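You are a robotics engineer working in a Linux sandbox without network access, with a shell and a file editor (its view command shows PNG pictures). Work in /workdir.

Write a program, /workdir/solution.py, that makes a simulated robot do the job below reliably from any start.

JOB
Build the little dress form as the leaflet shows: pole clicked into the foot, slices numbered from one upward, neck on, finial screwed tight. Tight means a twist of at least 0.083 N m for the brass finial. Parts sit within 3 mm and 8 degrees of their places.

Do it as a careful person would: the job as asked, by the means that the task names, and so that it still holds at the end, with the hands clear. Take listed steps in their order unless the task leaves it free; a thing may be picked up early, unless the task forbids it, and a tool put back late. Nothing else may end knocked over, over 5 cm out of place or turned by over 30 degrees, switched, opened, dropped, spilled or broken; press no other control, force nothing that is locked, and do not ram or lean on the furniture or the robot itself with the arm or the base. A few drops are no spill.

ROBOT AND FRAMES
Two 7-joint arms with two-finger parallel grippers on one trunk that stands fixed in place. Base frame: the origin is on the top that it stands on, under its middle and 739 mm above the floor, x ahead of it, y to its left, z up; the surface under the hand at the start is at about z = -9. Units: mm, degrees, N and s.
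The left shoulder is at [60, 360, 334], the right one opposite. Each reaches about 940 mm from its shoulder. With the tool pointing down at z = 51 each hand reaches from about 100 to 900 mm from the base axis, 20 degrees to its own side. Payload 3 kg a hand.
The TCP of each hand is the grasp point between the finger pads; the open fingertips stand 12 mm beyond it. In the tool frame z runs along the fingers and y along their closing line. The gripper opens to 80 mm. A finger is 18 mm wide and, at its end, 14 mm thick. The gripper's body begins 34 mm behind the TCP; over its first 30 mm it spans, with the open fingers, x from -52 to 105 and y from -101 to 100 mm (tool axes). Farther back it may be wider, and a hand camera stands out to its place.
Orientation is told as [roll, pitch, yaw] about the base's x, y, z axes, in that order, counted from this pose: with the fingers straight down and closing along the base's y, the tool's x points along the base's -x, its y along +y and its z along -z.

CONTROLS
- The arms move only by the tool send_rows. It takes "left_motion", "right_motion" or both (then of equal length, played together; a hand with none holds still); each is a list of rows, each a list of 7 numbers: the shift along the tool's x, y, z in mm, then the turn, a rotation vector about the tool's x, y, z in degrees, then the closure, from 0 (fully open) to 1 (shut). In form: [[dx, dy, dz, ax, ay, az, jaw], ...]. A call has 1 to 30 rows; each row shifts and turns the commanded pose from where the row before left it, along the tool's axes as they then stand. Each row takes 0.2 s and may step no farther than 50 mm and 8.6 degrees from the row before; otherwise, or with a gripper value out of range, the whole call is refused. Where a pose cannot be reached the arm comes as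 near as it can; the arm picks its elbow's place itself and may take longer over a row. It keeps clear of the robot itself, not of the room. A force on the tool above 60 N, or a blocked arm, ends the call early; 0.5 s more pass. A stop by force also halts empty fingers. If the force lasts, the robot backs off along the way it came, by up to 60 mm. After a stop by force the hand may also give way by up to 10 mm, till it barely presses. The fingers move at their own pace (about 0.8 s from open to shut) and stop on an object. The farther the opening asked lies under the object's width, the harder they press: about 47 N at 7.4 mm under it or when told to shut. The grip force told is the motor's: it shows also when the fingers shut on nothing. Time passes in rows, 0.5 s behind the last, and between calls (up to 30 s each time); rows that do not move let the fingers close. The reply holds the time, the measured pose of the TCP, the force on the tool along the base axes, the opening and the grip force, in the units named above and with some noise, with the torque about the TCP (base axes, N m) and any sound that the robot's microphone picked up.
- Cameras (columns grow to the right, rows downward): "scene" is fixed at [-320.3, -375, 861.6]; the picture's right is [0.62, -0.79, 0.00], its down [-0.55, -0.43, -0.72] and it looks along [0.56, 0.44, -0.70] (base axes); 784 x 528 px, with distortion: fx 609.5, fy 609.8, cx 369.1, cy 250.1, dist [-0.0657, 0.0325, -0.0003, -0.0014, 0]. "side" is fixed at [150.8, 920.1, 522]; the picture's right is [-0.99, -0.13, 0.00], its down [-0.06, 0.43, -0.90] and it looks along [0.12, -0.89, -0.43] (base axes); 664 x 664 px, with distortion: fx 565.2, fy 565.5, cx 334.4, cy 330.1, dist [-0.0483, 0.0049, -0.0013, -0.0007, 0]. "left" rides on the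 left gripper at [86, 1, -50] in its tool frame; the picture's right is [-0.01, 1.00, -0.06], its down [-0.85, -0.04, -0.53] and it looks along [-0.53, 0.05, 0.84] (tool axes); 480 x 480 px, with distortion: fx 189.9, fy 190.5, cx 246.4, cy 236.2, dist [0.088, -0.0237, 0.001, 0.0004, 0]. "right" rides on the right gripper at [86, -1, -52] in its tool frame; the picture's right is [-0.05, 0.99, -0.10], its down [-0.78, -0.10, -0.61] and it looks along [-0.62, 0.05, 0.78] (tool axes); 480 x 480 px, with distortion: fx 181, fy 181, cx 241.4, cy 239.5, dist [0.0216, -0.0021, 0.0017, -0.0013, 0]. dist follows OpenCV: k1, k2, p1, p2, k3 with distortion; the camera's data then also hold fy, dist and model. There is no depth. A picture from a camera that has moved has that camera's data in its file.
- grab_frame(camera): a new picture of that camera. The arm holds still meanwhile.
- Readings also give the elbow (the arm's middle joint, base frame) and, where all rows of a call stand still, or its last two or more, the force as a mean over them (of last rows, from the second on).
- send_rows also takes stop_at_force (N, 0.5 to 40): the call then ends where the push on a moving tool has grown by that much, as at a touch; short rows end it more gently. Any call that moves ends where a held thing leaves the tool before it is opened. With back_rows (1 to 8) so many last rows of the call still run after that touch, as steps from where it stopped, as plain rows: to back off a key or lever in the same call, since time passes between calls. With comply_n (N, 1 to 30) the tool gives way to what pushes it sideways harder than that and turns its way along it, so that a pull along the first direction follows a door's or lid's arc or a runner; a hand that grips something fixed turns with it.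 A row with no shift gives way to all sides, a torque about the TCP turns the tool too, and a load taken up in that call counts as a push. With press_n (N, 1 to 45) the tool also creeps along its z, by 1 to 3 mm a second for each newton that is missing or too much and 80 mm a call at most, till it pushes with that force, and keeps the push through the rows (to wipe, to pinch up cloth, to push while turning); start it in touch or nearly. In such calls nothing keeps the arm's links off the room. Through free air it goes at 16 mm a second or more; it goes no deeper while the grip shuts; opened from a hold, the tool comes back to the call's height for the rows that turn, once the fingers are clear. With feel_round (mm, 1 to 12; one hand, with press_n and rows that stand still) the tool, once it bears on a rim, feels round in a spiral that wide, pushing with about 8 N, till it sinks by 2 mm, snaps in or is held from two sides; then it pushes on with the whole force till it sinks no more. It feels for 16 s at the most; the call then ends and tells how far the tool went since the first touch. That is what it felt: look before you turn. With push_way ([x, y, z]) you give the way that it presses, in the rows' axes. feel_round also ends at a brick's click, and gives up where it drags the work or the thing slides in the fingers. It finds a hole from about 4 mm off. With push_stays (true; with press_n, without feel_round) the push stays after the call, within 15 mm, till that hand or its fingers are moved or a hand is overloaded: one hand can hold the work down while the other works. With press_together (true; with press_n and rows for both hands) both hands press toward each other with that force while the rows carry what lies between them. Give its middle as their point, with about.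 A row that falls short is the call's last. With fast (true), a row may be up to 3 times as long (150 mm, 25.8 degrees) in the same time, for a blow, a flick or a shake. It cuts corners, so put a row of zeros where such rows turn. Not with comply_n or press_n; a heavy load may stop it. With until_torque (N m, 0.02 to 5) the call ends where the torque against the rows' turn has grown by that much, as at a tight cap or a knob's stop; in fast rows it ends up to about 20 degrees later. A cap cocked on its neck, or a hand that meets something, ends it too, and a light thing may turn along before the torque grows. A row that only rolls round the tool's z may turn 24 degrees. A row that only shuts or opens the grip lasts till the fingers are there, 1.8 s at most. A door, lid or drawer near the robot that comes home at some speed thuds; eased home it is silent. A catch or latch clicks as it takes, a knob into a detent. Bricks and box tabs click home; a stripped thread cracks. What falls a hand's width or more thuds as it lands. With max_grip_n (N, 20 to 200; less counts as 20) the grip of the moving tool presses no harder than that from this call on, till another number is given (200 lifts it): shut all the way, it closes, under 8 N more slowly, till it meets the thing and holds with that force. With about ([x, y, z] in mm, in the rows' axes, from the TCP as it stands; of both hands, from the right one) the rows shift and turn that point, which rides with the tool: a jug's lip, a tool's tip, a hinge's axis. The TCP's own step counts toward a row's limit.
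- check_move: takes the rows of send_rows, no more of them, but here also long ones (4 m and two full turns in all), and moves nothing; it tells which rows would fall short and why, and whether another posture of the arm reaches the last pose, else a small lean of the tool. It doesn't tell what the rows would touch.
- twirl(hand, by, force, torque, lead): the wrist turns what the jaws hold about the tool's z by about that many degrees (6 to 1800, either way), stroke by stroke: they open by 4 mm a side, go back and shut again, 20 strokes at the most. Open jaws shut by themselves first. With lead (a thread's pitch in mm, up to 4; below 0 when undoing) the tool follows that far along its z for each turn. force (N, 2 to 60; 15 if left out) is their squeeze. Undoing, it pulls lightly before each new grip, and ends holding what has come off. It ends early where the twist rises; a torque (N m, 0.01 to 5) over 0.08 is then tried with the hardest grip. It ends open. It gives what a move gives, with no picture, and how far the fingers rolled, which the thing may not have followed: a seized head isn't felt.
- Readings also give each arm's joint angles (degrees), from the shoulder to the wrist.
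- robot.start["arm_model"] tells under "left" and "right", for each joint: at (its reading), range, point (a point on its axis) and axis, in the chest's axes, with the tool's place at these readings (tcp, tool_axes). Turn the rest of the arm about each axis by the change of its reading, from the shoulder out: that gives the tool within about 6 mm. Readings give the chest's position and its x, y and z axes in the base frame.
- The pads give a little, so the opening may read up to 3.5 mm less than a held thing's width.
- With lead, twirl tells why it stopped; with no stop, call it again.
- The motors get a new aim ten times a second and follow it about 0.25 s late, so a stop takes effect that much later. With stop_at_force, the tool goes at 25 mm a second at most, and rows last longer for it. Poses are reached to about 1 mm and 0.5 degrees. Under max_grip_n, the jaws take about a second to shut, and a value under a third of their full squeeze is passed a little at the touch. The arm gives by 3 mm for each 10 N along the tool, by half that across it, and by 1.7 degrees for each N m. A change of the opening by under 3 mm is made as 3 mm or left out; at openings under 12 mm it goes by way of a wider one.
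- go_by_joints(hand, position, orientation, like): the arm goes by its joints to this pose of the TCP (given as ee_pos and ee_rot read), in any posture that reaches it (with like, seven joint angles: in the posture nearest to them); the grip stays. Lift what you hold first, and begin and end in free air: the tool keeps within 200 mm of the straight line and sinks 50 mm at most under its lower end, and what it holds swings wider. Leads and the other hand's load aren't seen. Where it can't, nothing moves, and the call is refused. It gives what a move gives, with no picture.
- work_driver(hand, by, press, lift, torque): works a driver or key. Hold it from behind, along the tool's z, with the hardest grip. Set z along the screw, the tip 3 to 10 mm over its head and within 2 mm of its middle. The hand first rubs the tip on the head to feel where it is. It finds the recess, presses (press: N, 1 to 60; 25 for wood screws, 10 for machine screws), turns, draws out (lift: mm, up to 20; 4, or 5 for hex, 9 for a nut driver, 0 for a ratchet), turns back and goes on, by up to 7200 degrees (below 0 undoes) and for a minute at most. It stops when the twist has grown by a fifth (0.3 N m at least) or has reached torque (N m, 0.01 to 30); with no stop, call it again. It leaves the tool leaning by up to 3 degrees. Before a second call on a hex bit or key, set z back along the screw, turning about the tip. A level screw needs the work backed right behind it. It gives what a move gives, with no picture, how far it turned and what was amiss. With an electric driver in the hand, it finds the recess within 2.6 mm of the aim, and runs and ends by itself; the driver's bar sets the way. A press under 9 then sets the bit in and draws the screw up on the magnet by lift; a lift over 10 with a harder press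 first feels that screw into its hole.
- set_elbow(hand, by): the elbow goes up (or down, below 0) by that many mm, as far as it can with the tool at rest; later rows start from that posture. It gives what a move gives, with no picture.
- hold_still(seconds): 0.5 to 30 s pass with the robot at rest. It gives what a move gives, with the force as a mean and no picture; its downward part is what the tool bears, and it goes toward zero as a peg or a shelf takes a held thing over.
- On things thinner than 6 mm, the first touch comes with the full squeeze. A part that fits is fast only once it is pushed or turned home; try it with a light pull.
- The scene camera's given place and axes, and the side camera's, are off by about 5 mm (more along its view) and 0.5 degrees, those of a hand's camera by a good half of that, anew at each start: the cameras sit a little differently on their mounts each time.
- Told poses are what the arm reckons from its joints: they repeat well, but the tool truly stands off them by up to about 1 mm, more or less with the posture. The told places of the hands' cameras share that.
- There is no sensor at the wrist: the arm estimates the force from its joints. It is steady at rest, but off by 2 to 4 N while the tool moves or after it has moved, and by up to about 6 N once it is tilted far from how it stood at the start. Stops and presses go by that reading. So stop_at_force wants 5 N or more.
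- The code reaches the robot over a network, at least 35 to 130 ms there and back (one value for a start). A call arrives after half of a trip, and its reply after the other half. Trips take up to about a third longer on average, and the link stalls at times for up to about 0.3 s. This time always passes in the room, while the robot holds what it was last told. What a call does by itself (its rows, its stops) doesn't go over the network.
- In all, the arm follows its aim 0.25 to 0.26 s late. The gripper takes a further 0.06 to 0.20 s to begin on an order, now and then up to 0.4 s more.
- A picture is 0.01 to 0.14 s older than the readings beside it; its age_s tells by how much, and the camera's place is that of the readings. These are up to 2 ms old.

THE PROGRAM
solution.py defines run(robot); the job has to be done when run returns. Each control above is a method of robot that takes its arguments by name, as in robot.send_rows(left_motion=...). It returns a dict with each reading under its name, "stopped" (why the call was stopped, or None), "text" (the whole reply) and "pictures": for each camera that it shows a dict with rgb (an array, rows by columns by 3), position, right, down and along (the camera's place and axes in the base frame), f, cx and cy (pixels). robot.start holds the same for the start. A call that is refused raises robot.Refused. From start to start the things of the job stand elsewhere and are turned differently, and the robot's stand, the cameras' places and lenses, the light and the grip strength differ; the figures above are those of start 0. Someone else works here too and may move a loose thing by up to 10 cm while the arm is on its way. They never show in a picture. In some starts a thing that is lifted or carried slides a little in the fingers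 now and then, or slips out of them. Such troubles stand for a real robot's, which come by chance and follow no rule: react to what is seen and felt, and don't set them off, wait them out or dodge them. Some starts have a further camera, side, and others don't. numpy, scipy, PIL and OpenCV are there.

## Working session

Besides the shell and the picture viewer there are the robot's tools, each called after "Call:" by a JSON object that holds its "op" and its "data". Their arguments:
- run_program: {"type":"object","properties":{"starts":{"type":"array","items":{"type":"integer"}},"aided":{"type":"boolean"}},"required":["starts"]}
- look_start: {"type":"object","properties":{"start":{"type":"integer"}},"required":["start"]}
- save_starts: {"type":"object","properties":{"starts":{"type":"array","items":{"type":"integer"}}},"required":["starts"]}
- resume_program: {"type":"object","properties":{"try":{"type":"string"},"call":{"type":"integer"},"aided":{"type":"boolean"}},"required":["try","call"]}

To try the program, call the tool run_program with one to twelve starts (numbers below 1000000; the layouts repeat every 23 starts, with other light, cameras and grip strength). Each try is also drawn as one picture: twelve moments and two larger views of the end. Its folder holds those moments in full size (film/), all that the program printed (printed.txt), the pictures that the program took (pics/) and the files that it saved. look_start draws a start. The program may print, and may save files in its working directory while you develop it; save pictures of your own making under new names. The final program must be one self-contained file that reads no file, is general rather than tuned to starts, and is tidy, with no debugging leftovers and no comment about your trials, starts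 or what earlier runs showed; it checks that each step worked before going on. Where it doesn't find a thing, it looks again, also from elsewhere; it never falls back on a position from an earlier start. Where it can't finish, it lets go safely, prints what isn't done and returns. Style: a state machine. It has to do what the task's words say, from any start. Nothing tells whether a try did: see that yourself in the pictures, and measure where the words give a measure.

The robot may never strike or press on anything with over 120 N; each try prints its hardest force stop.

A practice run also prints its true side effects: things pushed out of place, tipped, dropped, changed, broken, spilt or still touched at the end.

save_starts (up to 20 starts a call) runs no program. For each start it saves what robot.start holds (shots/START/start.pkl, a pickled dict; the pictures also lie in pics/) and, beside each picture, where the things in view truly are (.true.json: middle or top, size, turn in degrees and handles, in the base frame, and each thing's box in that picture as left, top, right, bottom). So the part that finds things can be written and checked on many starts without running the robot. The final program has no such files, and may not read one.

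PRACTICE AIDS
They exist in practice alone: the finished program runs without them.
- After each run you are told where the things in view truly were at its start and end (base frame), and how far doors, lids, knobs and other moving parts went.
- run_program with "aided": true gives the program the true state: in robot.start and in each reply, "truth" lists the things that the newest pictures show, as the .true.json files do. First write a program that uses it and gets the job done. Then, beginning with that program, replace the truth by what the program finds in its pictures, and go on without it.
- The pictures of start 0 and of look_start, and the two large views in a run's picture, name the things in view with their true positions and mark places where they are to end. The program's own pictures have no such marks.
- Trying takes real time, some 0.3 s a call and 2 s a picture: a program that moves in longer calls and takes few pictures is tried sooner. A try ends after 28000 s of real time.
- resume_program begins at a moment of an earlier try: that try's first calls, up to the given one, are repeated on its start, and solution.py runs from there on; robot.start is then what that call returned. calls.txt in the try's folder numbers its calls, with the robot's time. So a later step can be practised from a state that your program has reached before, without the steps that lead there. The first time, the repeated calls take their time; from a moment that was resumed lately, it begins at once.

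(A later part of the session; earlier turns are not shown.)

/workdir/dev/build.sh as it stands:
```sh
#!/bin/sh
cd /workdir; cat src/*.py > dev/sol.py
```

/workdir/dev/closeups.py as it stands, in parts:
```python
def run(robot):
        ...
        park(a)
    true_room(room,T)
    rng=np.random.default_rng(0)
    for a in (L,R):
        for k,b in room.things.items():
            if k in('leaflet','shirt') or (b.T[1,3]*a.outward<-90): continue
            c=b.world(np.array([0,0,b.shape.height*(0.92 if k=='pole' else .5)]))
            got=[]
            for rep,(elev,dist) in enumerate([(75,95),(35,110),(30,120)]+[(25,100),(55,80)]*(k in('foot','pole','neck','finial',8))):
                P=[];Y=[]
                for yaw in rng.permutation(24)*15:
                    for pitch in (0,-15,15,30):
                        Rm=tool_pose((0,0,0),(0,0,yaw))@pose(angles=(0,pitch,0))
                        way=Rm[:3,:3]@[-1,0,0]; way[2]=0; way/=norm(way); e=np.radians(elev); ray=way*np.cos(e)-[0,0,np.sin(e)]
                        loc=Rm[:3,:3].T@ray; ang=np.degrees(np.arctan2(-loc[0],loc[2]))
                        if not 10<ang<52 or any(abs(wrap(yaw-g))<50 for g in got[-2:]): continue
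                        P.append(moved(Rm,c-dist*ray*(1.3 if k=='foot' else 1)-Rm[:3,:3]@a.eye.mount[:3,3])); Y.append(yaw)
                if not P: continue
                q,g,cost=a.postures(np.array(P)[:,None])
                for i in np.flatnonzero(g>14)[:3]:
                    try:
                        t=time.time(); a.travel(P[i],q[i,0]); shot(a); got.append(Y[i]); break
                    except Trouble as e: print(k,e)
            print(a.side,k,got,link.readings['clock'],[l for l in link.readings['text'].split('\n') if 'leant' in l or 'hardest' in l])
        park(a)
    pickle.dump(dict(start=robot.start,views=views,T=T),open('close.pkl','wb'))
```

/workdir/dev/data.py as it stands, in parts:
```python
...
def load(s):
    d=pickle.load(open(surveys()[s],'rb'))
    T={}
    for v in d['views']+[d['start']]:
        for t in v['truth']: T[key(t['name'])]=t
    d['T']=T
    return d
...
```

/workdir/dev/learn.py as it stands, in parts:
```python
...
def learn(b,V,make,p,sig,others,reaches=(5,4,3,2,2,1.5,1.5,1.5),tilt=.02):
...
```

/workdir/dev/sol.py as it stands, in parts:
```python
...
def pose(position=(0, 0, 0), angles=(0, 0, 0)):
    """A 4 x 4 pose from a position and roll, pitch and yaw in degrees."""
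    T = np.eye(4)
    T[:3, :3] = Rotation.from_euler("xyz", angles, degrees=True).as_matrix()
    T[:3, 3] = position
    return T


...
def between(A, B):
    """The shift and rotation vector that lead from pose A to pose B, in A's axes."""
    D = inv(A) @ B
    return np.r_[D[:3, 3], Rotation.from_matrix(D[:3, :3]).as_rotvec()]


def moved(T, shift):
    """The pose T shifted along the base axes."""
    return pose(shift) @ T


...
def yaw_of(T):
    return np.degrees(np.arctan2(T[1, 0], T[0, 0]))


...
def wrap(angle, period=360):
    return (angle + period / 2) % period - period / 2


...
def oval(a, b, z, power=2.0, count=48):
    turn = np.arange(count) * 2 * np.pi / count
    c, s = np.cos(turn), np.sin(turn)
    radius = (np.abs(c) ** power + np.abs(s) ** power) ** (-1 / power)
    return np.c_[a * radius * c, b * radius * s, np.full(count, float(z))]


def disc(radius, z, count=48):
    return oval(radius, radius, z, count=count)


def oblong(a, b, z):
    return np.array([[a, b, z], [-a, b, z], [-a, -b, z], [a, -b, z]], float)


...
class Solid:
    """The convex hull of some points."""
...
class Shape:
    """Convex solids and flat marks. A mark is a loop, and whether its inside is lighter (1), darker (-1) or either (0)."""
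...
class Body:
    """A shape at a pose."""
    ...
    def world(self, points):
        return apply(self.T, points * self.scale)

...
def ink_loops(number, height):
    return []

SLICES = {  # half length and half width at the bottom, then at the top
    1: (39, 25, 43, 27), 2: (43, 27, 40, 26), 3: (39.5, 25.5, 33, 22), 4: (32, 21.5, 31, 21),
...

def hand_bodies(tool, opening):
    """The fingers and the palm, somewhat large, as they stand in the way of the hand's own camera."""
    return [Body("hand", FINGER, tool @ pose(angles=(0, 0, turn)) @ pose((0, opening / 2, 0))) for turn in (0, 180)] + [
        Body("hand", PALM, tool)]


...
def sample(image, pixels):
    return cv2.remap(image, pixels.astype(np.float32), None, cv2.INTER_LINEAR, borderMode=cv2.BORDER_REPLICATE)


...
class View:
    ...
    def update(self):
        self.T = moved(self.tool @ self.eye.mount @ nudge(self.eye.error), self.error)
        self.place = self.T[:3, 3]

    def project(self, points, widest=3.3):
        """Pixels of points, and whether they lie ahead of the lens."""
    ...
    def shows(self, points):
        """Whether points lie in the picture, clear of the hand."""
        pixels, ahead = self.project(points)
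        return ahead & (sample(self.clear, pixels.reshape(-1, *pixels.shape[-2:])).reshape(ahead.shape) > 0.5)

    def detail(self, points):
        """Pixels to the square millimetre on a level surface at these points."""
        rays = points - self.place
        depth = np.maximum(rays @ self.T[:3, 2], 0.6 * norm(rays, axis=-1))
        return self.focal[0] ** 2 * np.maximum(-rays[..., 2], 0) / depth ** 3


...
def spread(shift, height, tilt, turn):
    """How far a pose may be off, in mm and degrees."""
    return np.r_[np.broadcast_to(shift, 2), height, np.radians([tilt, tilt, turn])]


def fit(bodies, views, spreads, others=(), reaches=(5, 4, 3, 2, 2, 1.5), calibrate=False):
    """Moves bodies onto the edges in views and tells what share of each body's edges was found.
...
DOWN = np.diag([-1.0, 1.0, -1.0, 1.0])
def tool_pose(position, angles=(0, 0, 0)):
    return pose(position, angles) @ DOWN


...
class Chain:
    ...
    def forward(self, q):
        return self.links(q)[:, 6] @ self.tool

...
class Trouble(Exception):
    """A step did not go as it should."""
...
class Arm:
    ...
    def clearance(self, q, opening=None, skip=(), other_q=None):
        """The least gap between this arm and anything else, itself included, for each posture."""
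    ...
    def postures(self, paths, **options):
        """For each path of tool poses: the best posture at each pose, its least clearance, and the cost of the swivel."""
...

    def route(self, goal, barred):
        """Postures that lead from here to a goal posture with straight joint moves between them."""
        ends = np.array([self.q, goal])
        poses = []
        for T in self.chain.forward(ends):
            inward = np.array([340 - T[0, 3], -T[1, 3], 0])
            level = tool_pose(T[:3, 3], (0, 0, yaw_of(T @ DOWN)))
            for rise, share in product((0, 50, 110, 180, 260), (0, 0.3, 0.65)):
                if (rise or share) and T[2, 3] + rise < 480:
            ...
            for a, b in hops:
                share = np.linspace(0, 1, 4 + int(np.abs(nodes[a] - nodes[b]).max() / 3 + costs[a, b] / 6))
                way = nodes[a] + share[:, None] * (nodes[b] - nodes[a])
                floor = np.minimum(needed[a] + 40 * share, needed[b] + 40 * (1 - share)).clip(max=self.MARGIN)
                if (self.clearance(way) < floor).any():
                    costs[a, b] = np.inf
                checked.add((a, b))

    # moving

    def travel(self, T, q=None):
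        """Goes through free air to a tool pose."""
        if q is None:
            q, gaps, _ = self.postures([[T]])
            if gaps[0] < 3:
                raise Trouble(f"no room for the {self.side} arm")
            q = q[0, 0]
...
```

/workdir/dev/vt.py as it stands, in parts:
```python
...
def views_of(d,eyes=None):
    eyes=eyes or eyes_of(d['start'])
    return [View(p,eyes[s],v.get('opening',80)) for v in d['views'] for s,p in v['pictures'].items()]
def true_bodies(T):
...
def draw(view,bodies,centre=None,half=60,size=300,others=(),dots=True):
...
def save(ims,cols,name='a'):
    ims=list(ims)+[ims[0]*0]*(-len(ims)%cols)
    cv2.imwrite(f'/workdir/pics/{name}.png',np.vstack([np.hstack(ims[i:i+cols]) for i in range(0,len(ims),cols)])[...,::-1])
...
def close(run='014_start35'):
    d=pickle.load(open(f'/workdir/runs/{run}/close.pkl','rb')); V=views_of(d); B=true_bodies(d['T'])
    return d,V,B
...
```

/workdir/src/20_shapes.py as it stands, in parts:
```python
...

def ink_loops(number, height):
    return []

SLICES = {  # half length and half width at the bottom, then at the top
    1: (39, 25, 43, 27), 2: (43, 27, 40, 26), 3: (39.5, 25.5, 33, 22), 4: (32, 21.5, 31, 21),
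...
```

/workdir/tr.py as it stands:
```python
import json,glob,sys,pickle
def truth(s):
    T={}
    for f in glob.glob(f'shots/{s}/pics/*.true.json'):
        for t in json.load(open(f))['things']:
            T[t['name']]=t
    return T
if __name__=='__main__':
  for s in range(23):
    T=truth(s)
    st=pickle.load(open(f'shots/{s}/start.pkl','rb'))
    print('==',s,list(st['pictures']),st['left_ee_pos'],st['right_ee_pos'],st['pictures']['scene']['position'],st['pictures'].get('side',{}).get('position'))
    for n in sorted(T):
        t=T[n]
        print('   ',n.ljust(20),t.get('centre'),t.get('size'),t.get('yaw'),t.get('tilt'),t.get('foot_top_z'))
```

View /workdir/pics/a.png

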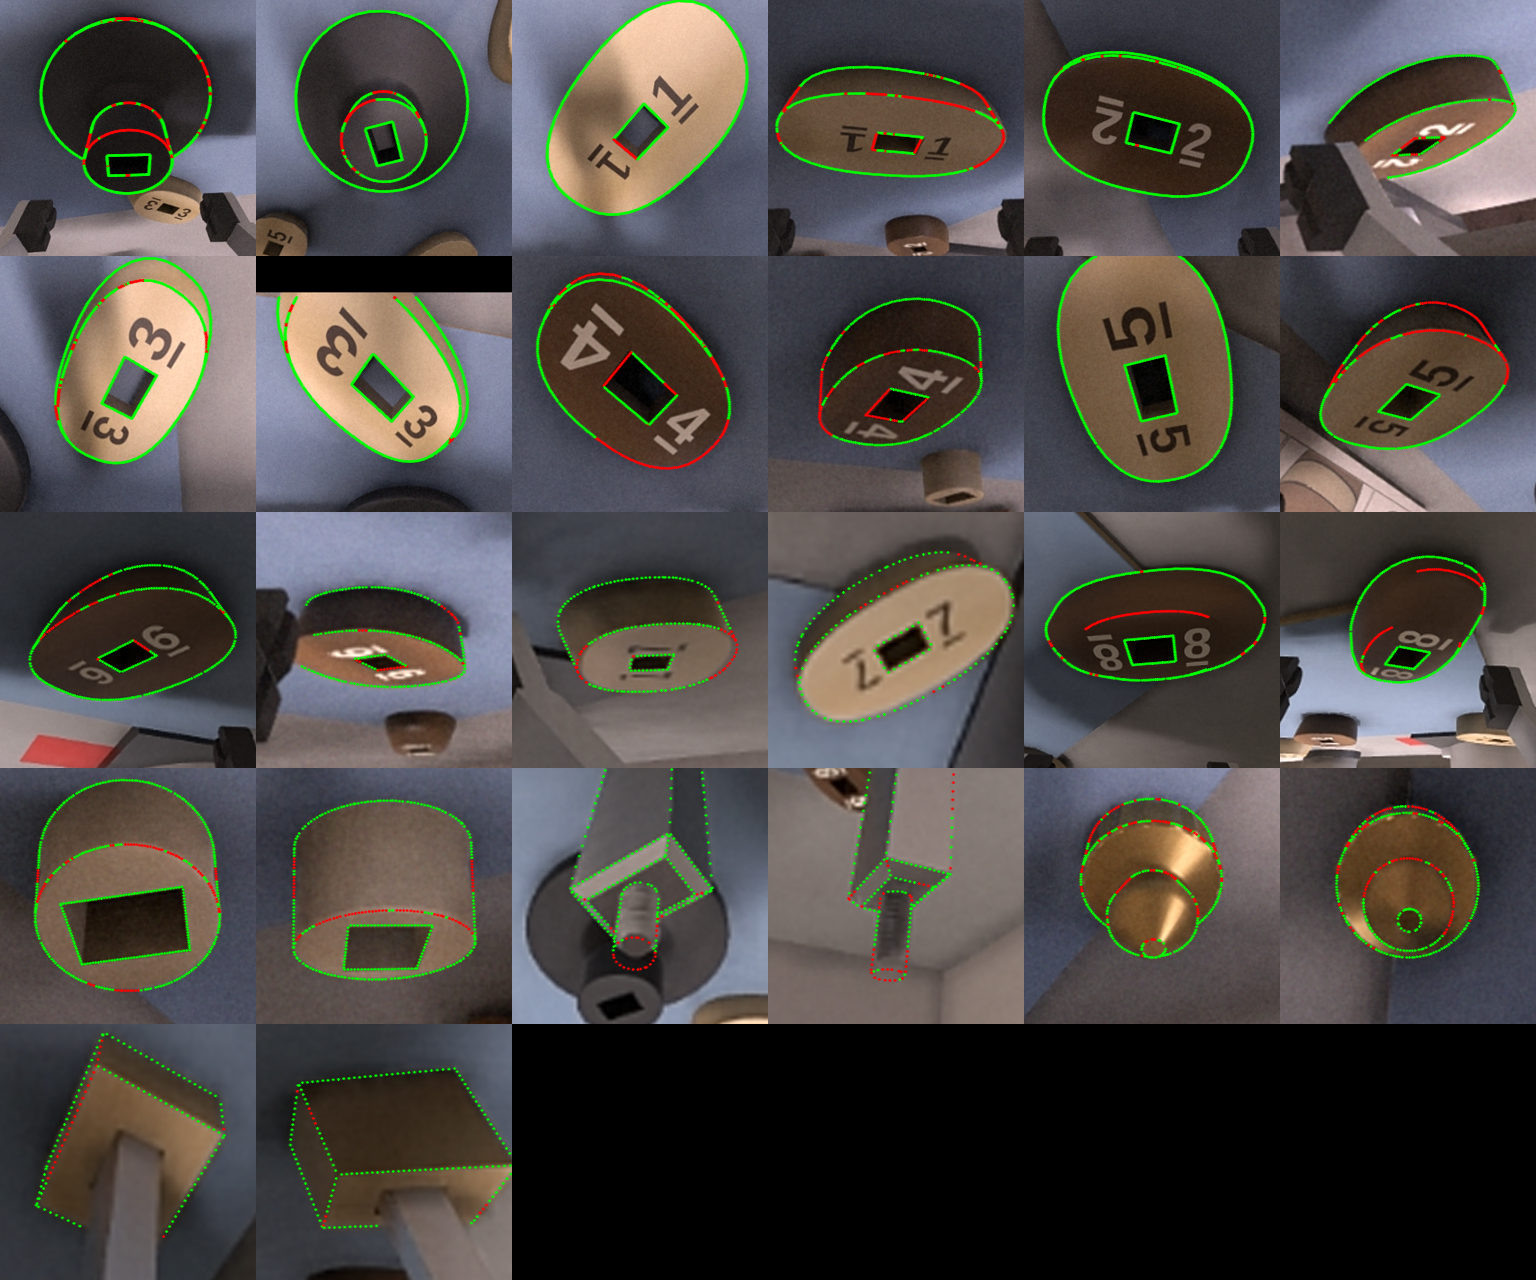

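```bash
cd /workdir; python3 - <<'E'
p='/workdir/src/20_shapes.py'; s=open(p).read()
a=s.index('SLICES = {'); b=s.index('def hand_bodies')
s=s[:a]+'''# The form's half width and half depth where the slices meet, from the bottom up.
SEAMS = [(40.0, 25.4), (42.9, 27.1), (39.5, 25.4), (31.8, 21.5), (29.6, 20.2), (34.5, 24.3), (39.3, 27.0), (42.3, 23.4),
         (28.2, 15.8)]
BULGES = {2: [(41.7, 26.8, 7.3)], 6: [(36.9, 26.0, 7.3)], 7: [(41.2, 26.0, 7.3)], 8: [(42.8, 21.1, 5.8), (38.4, 18.2, 10.9)]}
SLICES = range(1, 9)
SLICE_HEIGHT = 14.55
HOLE = (8.93, 6.11)
BOARD = np.array([136.0, 328.0, 6.0])  # half depth, half length, thickness


def slice_shape(number):
    rings = [(*SEAMS[number - 1], 0), *BULGES.get(number, []), (*SEAMS[number], SLICE_HEIGHT)]
    return Shape([Solid(*[oval(*ring, 2.4) for ring in rings])],
                 [(oblong(*HOLE, SLICE_HEIGHT), 0)] + ink_loops(number, SLICE_HEIGHT))


SHAPES = {number: slice_shape(number) for number in SLICES}
SHAPES["neck"] = Shape([Solid(disc(15.5, 0.2), disc(14.0, 16.6))], [(oblong(*HOLE, 16.6), -1)])
SHAPES["finial"] = Shape([Solid(disc(13.2, 0.2), disc(13.2, 10.3), disc(5.5, 13.9)),
                          Solid(disc(5.5, 13.9), disc(7.7, 19.9), disc(7.4, 21.8), disc(1.8, 27.9))])
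SHAPES["foot"] = Shape([Solid(disc(51.2, 0.9), disc(51.2, 10.3), disc(17.9, 19.2)), Solid(disc(18.7, 33.4), disc(18.3, 54.2))],
                       [(oblong(8.7, 5.9, 54.2), -1)])
SHAPES["pole"] = Shape([Solid(oblong(8.36, 5.5, 0), oblong(8.36, 5.5, 155.9), oblong(6.55, 3.7, 157.7)),
                        Solid(disc(2.55, 157.7, 16), disc(2.55, 167.2, 16))])
SHAPES["holder"] = Shape([Solid(oblong(20.6, 17.7, 0), oblong(20.6, 17.7, 22.9))])


'''+s[b:]
open(p,'w').write(s)
p='/workdir/src/50_room.py'; s=open(p).read()
a=s.index('    def route(self'); b=s.index('    # moving')
s=s[:a]+'''    def stations(self, ends, breadth):
        """Clear postures over and around two end postures; a greater breadth gives more, and more varied ones."""
        chance, poses = np.random.default_rng(breadth), []
        for T in self.chain.forward(ends):
            inward, yaw = np.array([340 - T[0, 3], -T[1, 3], 0]), yaw_of(T @ DOWN)
            for rise, share in product((0, 50, 110, 180, 260), (0, 0.3, 0.65)):
                if rise or share:
                    poses.append(moved(T if rise < 100 else tool_pose(T[:3, 3], (0, 0, yaw)), share * inward + [0, 0, rise]))
            for _ in range(40 * breadth):
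                shift = chance.normal(0, 60, 3) + chance.random() * inward + [0, 0, chance.uniform(0, 260)]
                poses.append(tool_pose(T[:3, 3] + shift, (0, 0, yaw + chance.normal(0, 40))))
                poses.append(moved(T, chance.normal(0, 35, 3) + [0, 0, 30]))
        q, gaps, _ = self.postures(np.array([T for T in poses if T[2, 3] < 480])[:, None])
        return q[gaps > self.MARGIN, 0]

    def route(self, goal, barred, breadth=0):
        """Postures that lead from here to a goal posture with straight joint moves between them."""
        ends = np.array([self.q, goal])
        nodes = np.vstack([ends, self.stations(ends, breadth)])
        slack = np.minimum(self.clearance(nodes) - 3, self.MARGIN)
        costs = 25 + norm((nodes[:, None] - nodes) * [1, 1, 0.5, 1, 0.3, 0.3, 0.3], axis=-1)
        for a, b in barred:
            costs[np.ix_(np.abs(nodes - a).max(1) < 6, np.abs(nodes - b).max(1) < 6)] = np.inf
        checked = set()
        while len(checked) < 400:
            lengths, before = dijkstra(costs, indices=0, return_predecessors=True)
            if np.isinf(lengths[1]):
                break
            path = [1]
            while path[0]:
                path.insert(0, before[path[0]])
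            hops = set(zip(path, path[1:])) - checked
            if not hops:
                return nodes[path[1:]]
            for a, b in hops:
                share = np.linspace(0, 1, int(costs[a, b] / 2.5))
                least = np.minimum(slack[a] + 25 * share, slack[b] + 25 * (1 - share)).clip(max=self.MARGIN - 3)
                if (self.clearance(nodes[a] + share[:, None] * (nodes[b] - nodes[a])) < least).any():
                    costs[a, b] = np.inf
                checked.add((a, b))
        if breadth < 2:
            return self.route(goal, barred, breadth + 1)
        raise Trouble(f"no clear way for the {self.side} arm")

'''+s[b:]
open(p,'w').write(s)
p='/workdir/dev/closeups.py'; s=open(p).read()
s=s.replace("[(75,95),(35,110),(30,120)]+[(25,100),(55,80)]*(k in('foot','pole','neck','finial',8))","[(75,85),(60,90)]+[(35,110),(30,110)]*(k in('pole',7,4,5))").replace("got.append(Y[i])","got.append(int(Y[i]))").replace("<-90","<0").replace("if not P: continue","if not P or k=='holder': continue")
open(p,'w').write(s)
E
dev/build.sh; cat dev/sol.py dev/aid.py dev/closeups.py > solution.py
```

```text
(no output)
```

Call:
{"op": "run_program", "data": {"starts": [30], "aided": true}}

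```text
start 30: the program ran to its end; ended at 227 s after 121 calls; force stops 0; side effects: none; picture: runs/015_start30/film.png
truly, at the start (base frame, mm): iron foot middle [307.0, 40.0, 26.0], turned -170.0 degrees; number one slice middle [277.0, 342.0, 5.0], turned 60.0 degrees; number two slice middle [208.0, 218.0, 4.0], turned -52.0 degrees; number three slice middle [179.0, -4.0, 3.0], turned 53.0 degrees; number four slice middle [460.0, 181.0, 5.0], turned -128.0 degrees; number five slice middle [345.0, 194.0, 5.0], turned 109.0 degrees; number six slice middle [286.0, -239.0, 5.0], turned 53.0 degrees; number seven slice middle [430.0, 83.0, 5.0], turned 13.0 degrees; number eight slice middle [462.0, -284.0, 5.0], turned -9.0 degrees; wooden neck middle [349.0, 286.0, 6.0], turned 134.0 degrees; flat pole middle [428.0, -97.0, 90.0], turned 84.0 degrees; brass finial middle [492.0, 289.0, 12.0], turned 50.0 degrees; leaflet middle [609.0, -12.0, 124.0], turned -97.0 degrees; blue work board middle [346.0, 22.0, 7.0], turned -96.0 degrees; orange t-shirt middle [375.0, 540.0, 22.0], its own corners (two of the hem, then the upper outer ends) [[384.0, 504.0, -2.0], [390.0, 531.0, -8.0], [465.0, 587.0, -8.0], [270.0, 524.0, -8.0]], the middle of its top edge [361.0, 585.0, -7.0], 21% lying open
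truly, at the end (base frame, mm): iron foot middle [307.0, 40.0, 26.0], turned -170.0 degrees; number one slice middle [277.0, 342.0, 5.0], turned 60.0 degrees; number two slice middle [208.0, 218.0, 4.0], turned -52.0 degrees; number three slice middle [179.0, -4.0, 3.0], turned 53.0 degrees; number four slice middle [460.0, 181.0, 5.0], turned -128.0 degrees; number five slice middle [345.0, 194.0, 5.0], turned 109.0 degrees; number six slice middle [286.0, -239.0, 5.0], turned 53.0 degrees; number seven slice middle [430.0, 83.0, 5.0], turned 13.0 degrees; number eight slice middle [462.0, -284.0, 5.0], turned -9.0 degrees; wooden neck middle [349.0, 286.0, 6.0], turned 134.0 degrees; flat pole middle [428.0, -97.0, 90.0], turned 84.0 degrees; brass finial middle [492.0, 289.0, 12.0], turned 50.0 degrees
left foot [270, 30] 39.1 []
left 1 [330, 75] 49.9 []
2 the left arm was refused its way
left 2 [255, 315] 73.4 []
left 4 [120, 345, 240, 45] 99.5 []
left 5 [225, 75, 315] 117.1 []
left 7 [210, 45, 105, 195] 138.8 []
left neck [60, 285] 151.2 []
left finial [255, 135] 158.0 []
right 3 [300, 150] 179.8 []
right 6 [60, 135] 192.0 []
right 8 [165, 0] 202.9 []
right pole [135, 240, 60, 135] 223.8 []
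right holder [] 223.8 []
```

```bash
cd /workdir; grep -n -i "refus" runs/015_start30/calls.txt | head -12 | cut -c1-330; ./py <<'E'
from learn import *
out={}
g=np.arange(-36,36.01,.125); u,w=np.meshgrid(g,np.arange(16,-16.01,-.125))
rows=[]
for run in ('014_start35','015_start30'):
    d,V,B=close(run); bs=list(B.values())
    if '35' in run: V+=views_of(load(35),{'left':V[0].eye,'right':V[-1].eye})
    q=fit(bs,V,[spread(2,2,5 if d['T'].get(b.name,{'tilt':0})['tilt'] else .02,2) for b in bs],calibrate=True)
    print(q,bs[0].scale,d['T']['board']['size'][0]/656,[round(b.T[2,3],1) for b in bs],[b.name for b in bs])
    if '30' in run:
        for k in (1,4,5,7):
            a,b=SEAMS[k-1]; c,e=SEAMS[k]; print(k,learn(B[k],V,mk_slice,[a,b,c,e,(a+c)/2,(b+e)/2,14.55,2.4,*HOLE],[1]*7+[.01,1,1],bs,reaches=(2,2,1.5,1.5)))
        print(learn(B['pole'],V,mk_pole,[8.36,5.5,155.9,1.8,157.7,2.55,167.2],1,bs,reaches=(2,2,1.5,1.5)),B['pole'].T[:3,3])
    for k in SLICES:
        b=B[k]; X=b.world(np.stack([u,w,u*0+SLICE_HEIGHT],-1)); acc=0; W=0
        for v in V:
            if not v.shows(X[::32,::32]).all(): continue
            r=v.place-b.T[:3,3]
            if r[2]/norm(r)<.7: continue
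            im=sample(v.image,v.project(X)[0]).mean(-1); bg=np.median(im); sg=1 if k%2==0 else -1
            m=(abs(u)>10)&(abs(u)<27)&(abs(w)<11)
            im=sg*(im-bg); im/=np.percentile(im[m],96); wt=np.minimum(v.detail(X),9)**3
            acc=acc+wt*im; W=W+wt
        acc=acc+acc[::-1,::-1]; W=W+W[::-1,::-1]; out[run,k]=acc/W
    rows.append(np.hstack([(np.clip(out[run,k][:,330:520],0,1)*255).astype('u1') for k in SLICES]))
pickle.dump(out,open('/tmp/ink.pkl','wb'))
cv2.imwrite('pics/a.png',np.vstack(rows))
E
```

```text
[0.65 0.87 0.93 0.93 0.83 0.85 0.87 0.94 0.75 0.86 0.79 0.81 0.89] 1.0326306780071706 1.0335365853658536 [np.float64(-2.8), np.float64(-2.8), np.float64(-2.9), np.float64(-2.8), np.float64(-2.7), np.float64(-2.6), np.float64(-2.9), np.float64(-3.0), np.float64(-2.4), np.float64(-2.9), np.float64(1.2), np.float64(-2.7), np.float64(-2.7)] ['foot', 1, 2, 3, 4, 5, 6, 7, 8, 'neck', 'pole', 'finial', 'holder']
[0.42 0.37 0.3  0.68 0.33 0.36 0.77 0.37 0.61 0.34 0.56 0.35 0.75] 1.0616844744159364 1.0655487804878048 [np.float64(-2.1), np.float64(-1.4), np.float64(-2.9), np.float64(-4.2), np.float64(-2.0), np.float64(-2.0), np.float64(-1.9), np.float64(-1.4), np.float64(-2.2), np.float64(-1.3), np.float64(6.0), np.float64(-1.7), np.float64(-0.9)] ['foot', 1, 2, 3, 4, 5, 6, 7, 8, 'neck', 'pole', 'finial', 'holder']
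1 (array([41.15, 26.08, 42.66, 27.32, 41.45, 26.25, 13.76,  2.4 ,  9.02,  6.27]), np.float64(0.302311252701751))
4 (array([32.12, 21.63, 29.48, 20.11, 30.7 , 20.85, 14.1 ,  2.4 ,  9.18,  6.06]), np.float64(0.15214653028745084))
5 (array([29.88, 20.61, 34.32, 24.42, 32.05, 22.25, 14.43,  2.4 ,  8.72,  5.53]), np.float64(0.23569085674990667))
7 (array([39.41, 26.95, 42.28, 23.28, 40.85, 25.51, 14.62,  2.41,  9.16,  6.05]), np.float64(0.18907303932256425))
(array([  8.23,   5.61, 155.53,   1.6 , 157.59,   2.56, 167.68]), np.float64(0.6383538398446746)) [427.92 -97.85   5.99]
```

View /workdir/pics/a.png

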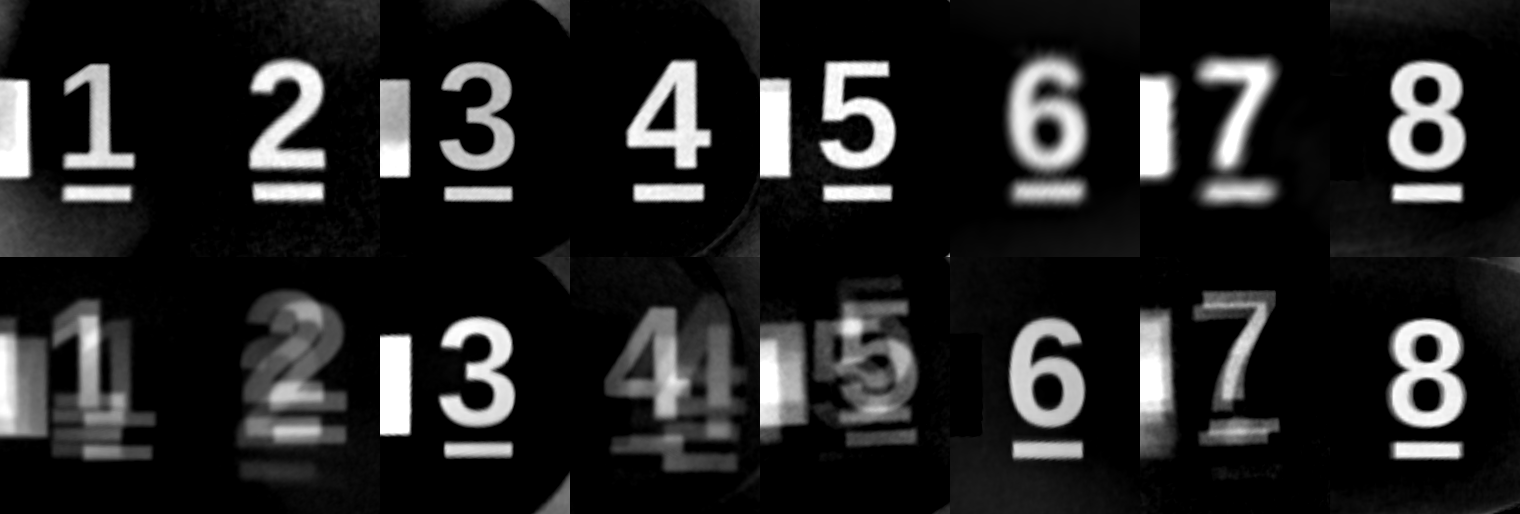

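```bash
cd /workdir; tail -n 30 runs/015_start30/calls.txt | head -3 | cut -c1-250; ./py <<'E'
from learn import *
out=pickle.load(open('/tmp/ink.pkl','rb'))
g=np.arange(-36,36.01,.125); u,w=np.meshgrid(g,np.arange(16,-16.01,-.125))
run='015_start30'
d,V,B=close(run); bs=list(B.values()); sp=[spread(2,2,5 if d['T'].get(b.name,{'tilt':0})['tilt'] else .02,2) for b in bs]
fit(bs,V[:8],sp,calibrate=True,reaches=(8,6,5,4,3,2)); 
print([np.r_[e.error[:3],np.degrees(e.error[3:])] for e in (V[0].eye,V[-1].eye)])
for v in V: v.update()
q=fit(bs,V,sp,calibrate=True)
print([np.r_[e.error[:3],np.degrees(e.error[3:])] for e in (V[0].eye,V[-1].eye)])
print(q,bs[0].scale,d['T']['board']['size'][0]/656,np.array([b.T[2,3] for b in bs]))
for k in SLICES:
    b=B[k]; X=b.world(np.stack([u,w,u*0+SLICE_HEIGHT],-1)); acc=0; W=0
    for v in V:
        if not v.shows(X[::32,::32]).all(): continue
        r=v.place-b.T[:3,3]
        if r[2]/norm(r)<.7: continue
        im=sample(v.image,v.project(X)[0]).mean(-1); bg=np.median(im); sg=1 if k%2==0 else -1
        m=(abs(u)>10)&(abs(u)<27)&(abs(w)<11)
        im=sg*(im-bg); im/=np.percentile(im[m],96); wt=np.minimum(v.detail(X),9)**3
        acc=acc+wt*im; W=W+wt
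    acc=acc+acc[::-1,::-1]; W=W+W[::-1,::-1]; out[run,k]=acc/W
for k in (1,4,5,7):
    a,b=SEAMS[k-1]; c,e=SEAMS[k]; print(k,learn(B[k],V,mk_slice,[a,b,c,e,(a+c)/2,(b+e)/2,14.55,2.4,*HOLE],[1]*7+[.01,1,1],bs,reaches=(2,2,1.5,1.5)))
print(learn(B['pole'],V,mk_pole,[8.36,5.5,155.9,1.8,157.7,2.55,167.2],1,bs,reaches=(2,2,1.5,1.5)),B['pole'].T[:3,3])
rows=[[],[]]; txt=[]
for k in SLICES:
    src={6:run,7:run}.get(k,'014_start35')
    A=out[src,k]*((u>11)&(u<25)&(abs(w)<10.5)); A=cv2.GaussianBlur(A.astype('f4'),(0,0),1); A=A/np.percentile(A[A>.4],80)
    big=cv2.resize(A,None,fx=4,fy=4,interpolation=cv2.INTER_CUBIC)
    cs,h=cv2.findContours((big>(.56 if k%2==0 else .44)).astype('u1'),cv2.RETR_LIST,cv2.CHAIN_APPROX_NONE)
    loops=[]
    for c in cs:
        if abs(cv2.contourArea(c))<1500: continue
        p=cv2.approxPolyDP(c,5.5,True)[:,0]; xy=np.c_[((p[:,0]+.5)/4-.5)*.125-36,16-((p[:,1]+.5)/4-.5)*.125]
        if xy[:,1].max()<-6.5: print(k,'bar',xy.min(0),xy.max(0)); continue
        loops.append(np.round((xy-[17.4,1.5])*10).astype(int))
    txt.append((k,loops))
    for r,rr in enumerate(('014_start35',run)):
        im=cv2.cvtColor((np.clip(out[rr,k][:,330:520],0,1)*255).astype('u1'),cv2.COLOR_GRAY2BGR)
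        for l in loops:
            xy=l/10+[17.4,1.5]; cv2.polylines(im,[np.c_[(xy[:,0]+36)*8-330,(16-xy[:,1])*8].round().astype('i4')],True,(0,0,255))
        rows[r].append(im)
pickle.dump(txt,open('/tmp/loops.pkl','wb')); print([[len(l) for l in ls] for k,ls in txt])
cv2.imwrite('pics/a.png',np.vstack([np.hstack(r) for r in rows]))
E
```

```text
84 163.4 s go_by_joints
85 167.3 s go_by_joints
86 175.2 s go_by_joints
[array([ 4.35, -1.53,  3.45,  0.1 ,  0.1 , -0.09]), array([-1.2 ,  2.19, -1.41, -0.38,  0.15,  0.07])]
[array([ 4.12, -1.1 ,  3.08,  0.12,  0.11, -0.1 ]), array([-1.45,  2.57, -1.79, -0.36,  0.18,  0.08])]
[0.64 0.86 0.84 0.91 0.78 0.87 0.9  0.87 0.71 0.85 0.78 0.73 0.92] 1.0616560637643644 1.0655487804878048 [-2.35 -2.15 -3.7  -4.3  -2.53 -2.23 -2.44 -2.43 -2.48 -2.61  1.78 -2.52 -2.53]
1 (array([40.58, 25.31, 43.  , 27.14, 41.45, 26.25, 14.19,  2.39,  8.91,  6.04]), np.float64(0.9124545921361453))
4 (array([31.87, 21.45, 29.15, 20.28, 30.58, 20.7 , 14.33,  2.4 ,  8.89,  6.09]), np.float64(0.8068880493326704))
5 (array([29.  , 19.97, 34.52, 24.31, 31.6 , 22.17, 14.8 ,  2.4 ,  8.85,  6.04]), np.float64(0.8675224298662648))
7 (array([39.5 , 27.09, 42.18, 23.53, 40.8 , 25.2 , 14.43,  2.41,  8.83,  6.07]), np.float64(0.8509516798586881))
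(array([  8.4 ,   5.56, 156.01,   1.82, 157.89,   2.67, 166.9 ]), np.float64(0.8085685330232463)) [428.3  -97.02   1.62]
1 bar [13.05 -9.11] [21.64 -7.14]
2 bar [13.14 -8.95] [21.83 -6.92]
3 bar [13.27 -9.08] [21.73 -7.3 ]
4 bar [13.2  -9.05] [21.86 -7.05]
5 bar [13.11 -9.05] [21.64 -7.14]
6 bar [13.08 -9.05] [21.7  -7.11]
7 bar [13.05 -9.14] [21.48 -7.39]
8 bar [13.05 -9.08] [21.64 -7.08]
[[18], [28], [43], [5, 18], [33], [12, 28], [18], [11, 8, 24]]
```

View /workdir/pics/a.png

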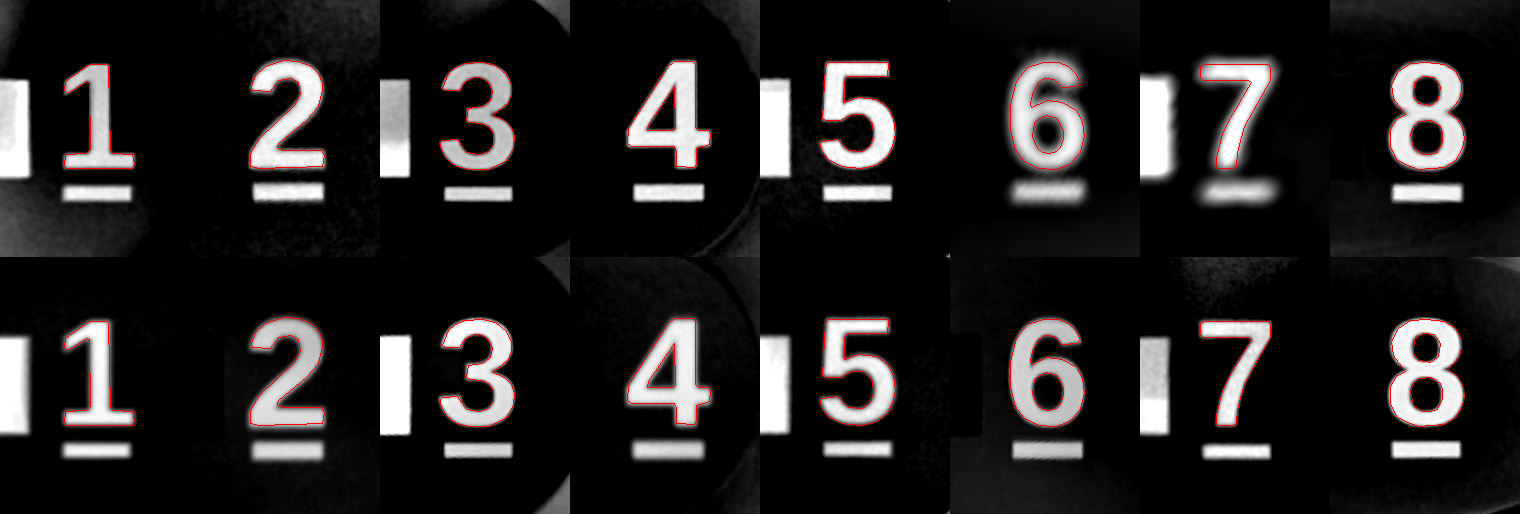

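```bash
cd /workdir; ./py <<'E'
import textwrap
txt=pickle.load(open('/tmp/loops.pkl','rb'))
L=["# The outlines of the printed digits in tenths of a millimetre, each with the ink on its left.","DIGITS = {"]
for k,loops in txt:
    loops=sorted(loops,key=lambda l:-abs(cv2.contourArea(l.astype('f4')))); ss=[]
    for i,l in enumerate(loops):
        l=cv2.approxPolyDP(l.astype('f4')[:,None],1.9,True)[:,0].astype(int)
        if (cv2.contourArea(l.astype('f4'),True)>0)!=(i==0): l=l[::-1]
        ss.append(' '.join(f'{a},{b}' for a,b in l))
    lines=textwrap.wrap('; '.join(ss),108,break_on_hyphens=False)
    for j,t in enumerate(lines): L.append((f'    {k}: ' if j==0 else ' '*7)+'"'+t+(' "' if j<len(lines)-1 else '",'))
L.append("}")
p='/workdir/src/20_shapes.py'; s=open(p).read()
s=s.replace('''def ink_loops(number, height):
    return []

''','\n'.join(L)+'\n')
s=s.replace("(29.6, 20.2)","(29.3, 20.2)").replace("(40.0, 25.4)","(40.2, 25.4)").replace(", 7: [(41.2, 26.0, 7.3)]","").replace("HOLE = (8.93, 6.11)","HOLE = (8.9, 6.1)")
s=s.replace('''def slice_shape(number):
    rings = [(*SEAMS[number - 1], 0), *BULGES.get(number, []), (*SEAMS[number], SLICE_HEIGHT)]
    return Shape([Solid(*[oval(*ring, 2.4) for ring in rings])],
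                 [(oblong(*HOLE, SLICE_HEIGHT), 0)] + ink_loops(number, SLICE_HEIGHT))
''','''def slice_shape(number):
    """Odd slices are pale with dark ink, even ones dark with white ink. Each bears its underlined number twice."""
    rings = [(*SEAMS[number - 1], 0), *BULGES.get(number, []), (*SEAMS[number], SLICE_HEIGHT)]
    digit = [np.array([[*map(int, point.split(",")), 0] for point in loop.split()]) / 10 + [0, 1.5, 0]
             for loop in DIGITS[number].split(";")]
    ink = [loop + [17.4, 0, SLICE_HEIGHT] for loop in [*digit, oblong(4.3, 0.95, 0) - [0, 8.1, 0]]]
    pale = number % 2
    marks = [(loop * [side, side, 1], -1 if pale else 1) for loop in ink for side in (1, -1)]
    return Shape([Solid(*[oval(*ring, 2.4) for ring in rings])], [(oblong(*HOLE, SLICE_HEIGHT), -pale), *marks])
''')
s=s.replace('''

def hand_bodies''','''SHAPES["board"] = Shape([Solid(oblong(*BOARD[:2], -BOARD[2]), oblong(*BOARD[:2], 0))])


def hand_bodies''',1).replace('22.9))])\n\nSHAPES["board"]','22.9))])\nSHAPES["board"]')
open(p,'w').write(s); print(len(L))
E
./py <<'E'
from learn import *
from tr import truth
print([(s,t['tilt']) for s in range(23) for n,t in truth(s).items() if ('pole' in n or 'foot' in n) and t['tilt']])
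def mk_leaf(w,z0,x1,z1): return Shape([Solid(np.array([[0,w,z0],[0,-w,z0],[x1,w,z1],[x1,-w,z1],[x1+1,0,z1-3]]))])
ims=[]
for s in (35,0,3,40):
    d=load(s); V=views_of(d); B=true_bodies(d['T']); t=d['T']['board']; sc=B[1].scale
    B['board']=Body('board',SHAPES['board'],pose([*t['centre'][:2],B['foot'].T[2,3]],(0,0,t['yaw']+90)),sc); bs=list(B.values())
    q=fit(bs,V,[spread(3,3,5 if d['T'].get(b.name,{'tilt':0})['tilt'] else .3,3) for b in bs],calibrate=True,reaches=(7,5,4,3,2,1.5))
    print(s,q,bs[0].scale/sc,B['board'].T[:3,3],t['centre'],t['foot_top_z'],between(B['board'].T,B['holder'].T)[:3]/sc,yaw_of(inv(B['board'].T)@B['holder'].T),yaw_of(inv(B['board'].T)@B['pole'].T))
    t=d['T']['leaflet']; L=Body('leaflet',mk_leaf(210,3,180,262),pose([*t['centre'][:2],t['foot_top_z'][0]],(0,0,t['yaw']+90))@pose((-96.5,0,0)))
    if s in (35,0): ims+=[draw(V[i],[L],None,240,390) for i in (1,2,3,8)]
save(ims,4)
E
```

```text
22
[]
35 [0.78 0.96 0.94 0.92 0.89 0.94 0.9  0.93 0.78 0.97 0.79 0.86 0.92 0.88] 0.997426004446694 [320.41 -67.43  -3.65] [320.0, -68.0, 6.0] [-9.0, 21.0] [  88.98 -103.26    0.44] 90.02587466405015 89.7769179052233
0 [0.63 0.55 0.62 0.85 0.82 0.7  0.82 0.95 0.39 0.8  0.61 0.68 0.8  0.67] 1.0016533201974955 [291.37   1.29  -3.69] [292.0, 2.0, 6.0] [-9.0, 20.0] [  89.75 -104.02    0.51] 90.35412819080472 90.57881353762504
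3 [0.78 0.95 0.94 0.91 0.92 0.95 0.93 0.91 0.74 0.95 0.74 0.82 0.94 0.94] 0.9977362730925006 [352.82  95.62  -0.03] [352.0, 96.0, 9.0] [-6.0, 25.0] [  88.89 -102.62    0.59] -89.80228178474114 -94.244255713507
40 [0.78 0.89 0.81 0.89 0.83 0.9  0.88 0.84 0.75 0.96 0.68 0.79 0.93 0.88] 0.9971290823083007 [327.5  -18.79  -2.44] [328.0, -19.0, 7.0] [-7.0, 22.0] [  89.   -103.45   -0.28] 89.94018790409739 90.04306703252529
```

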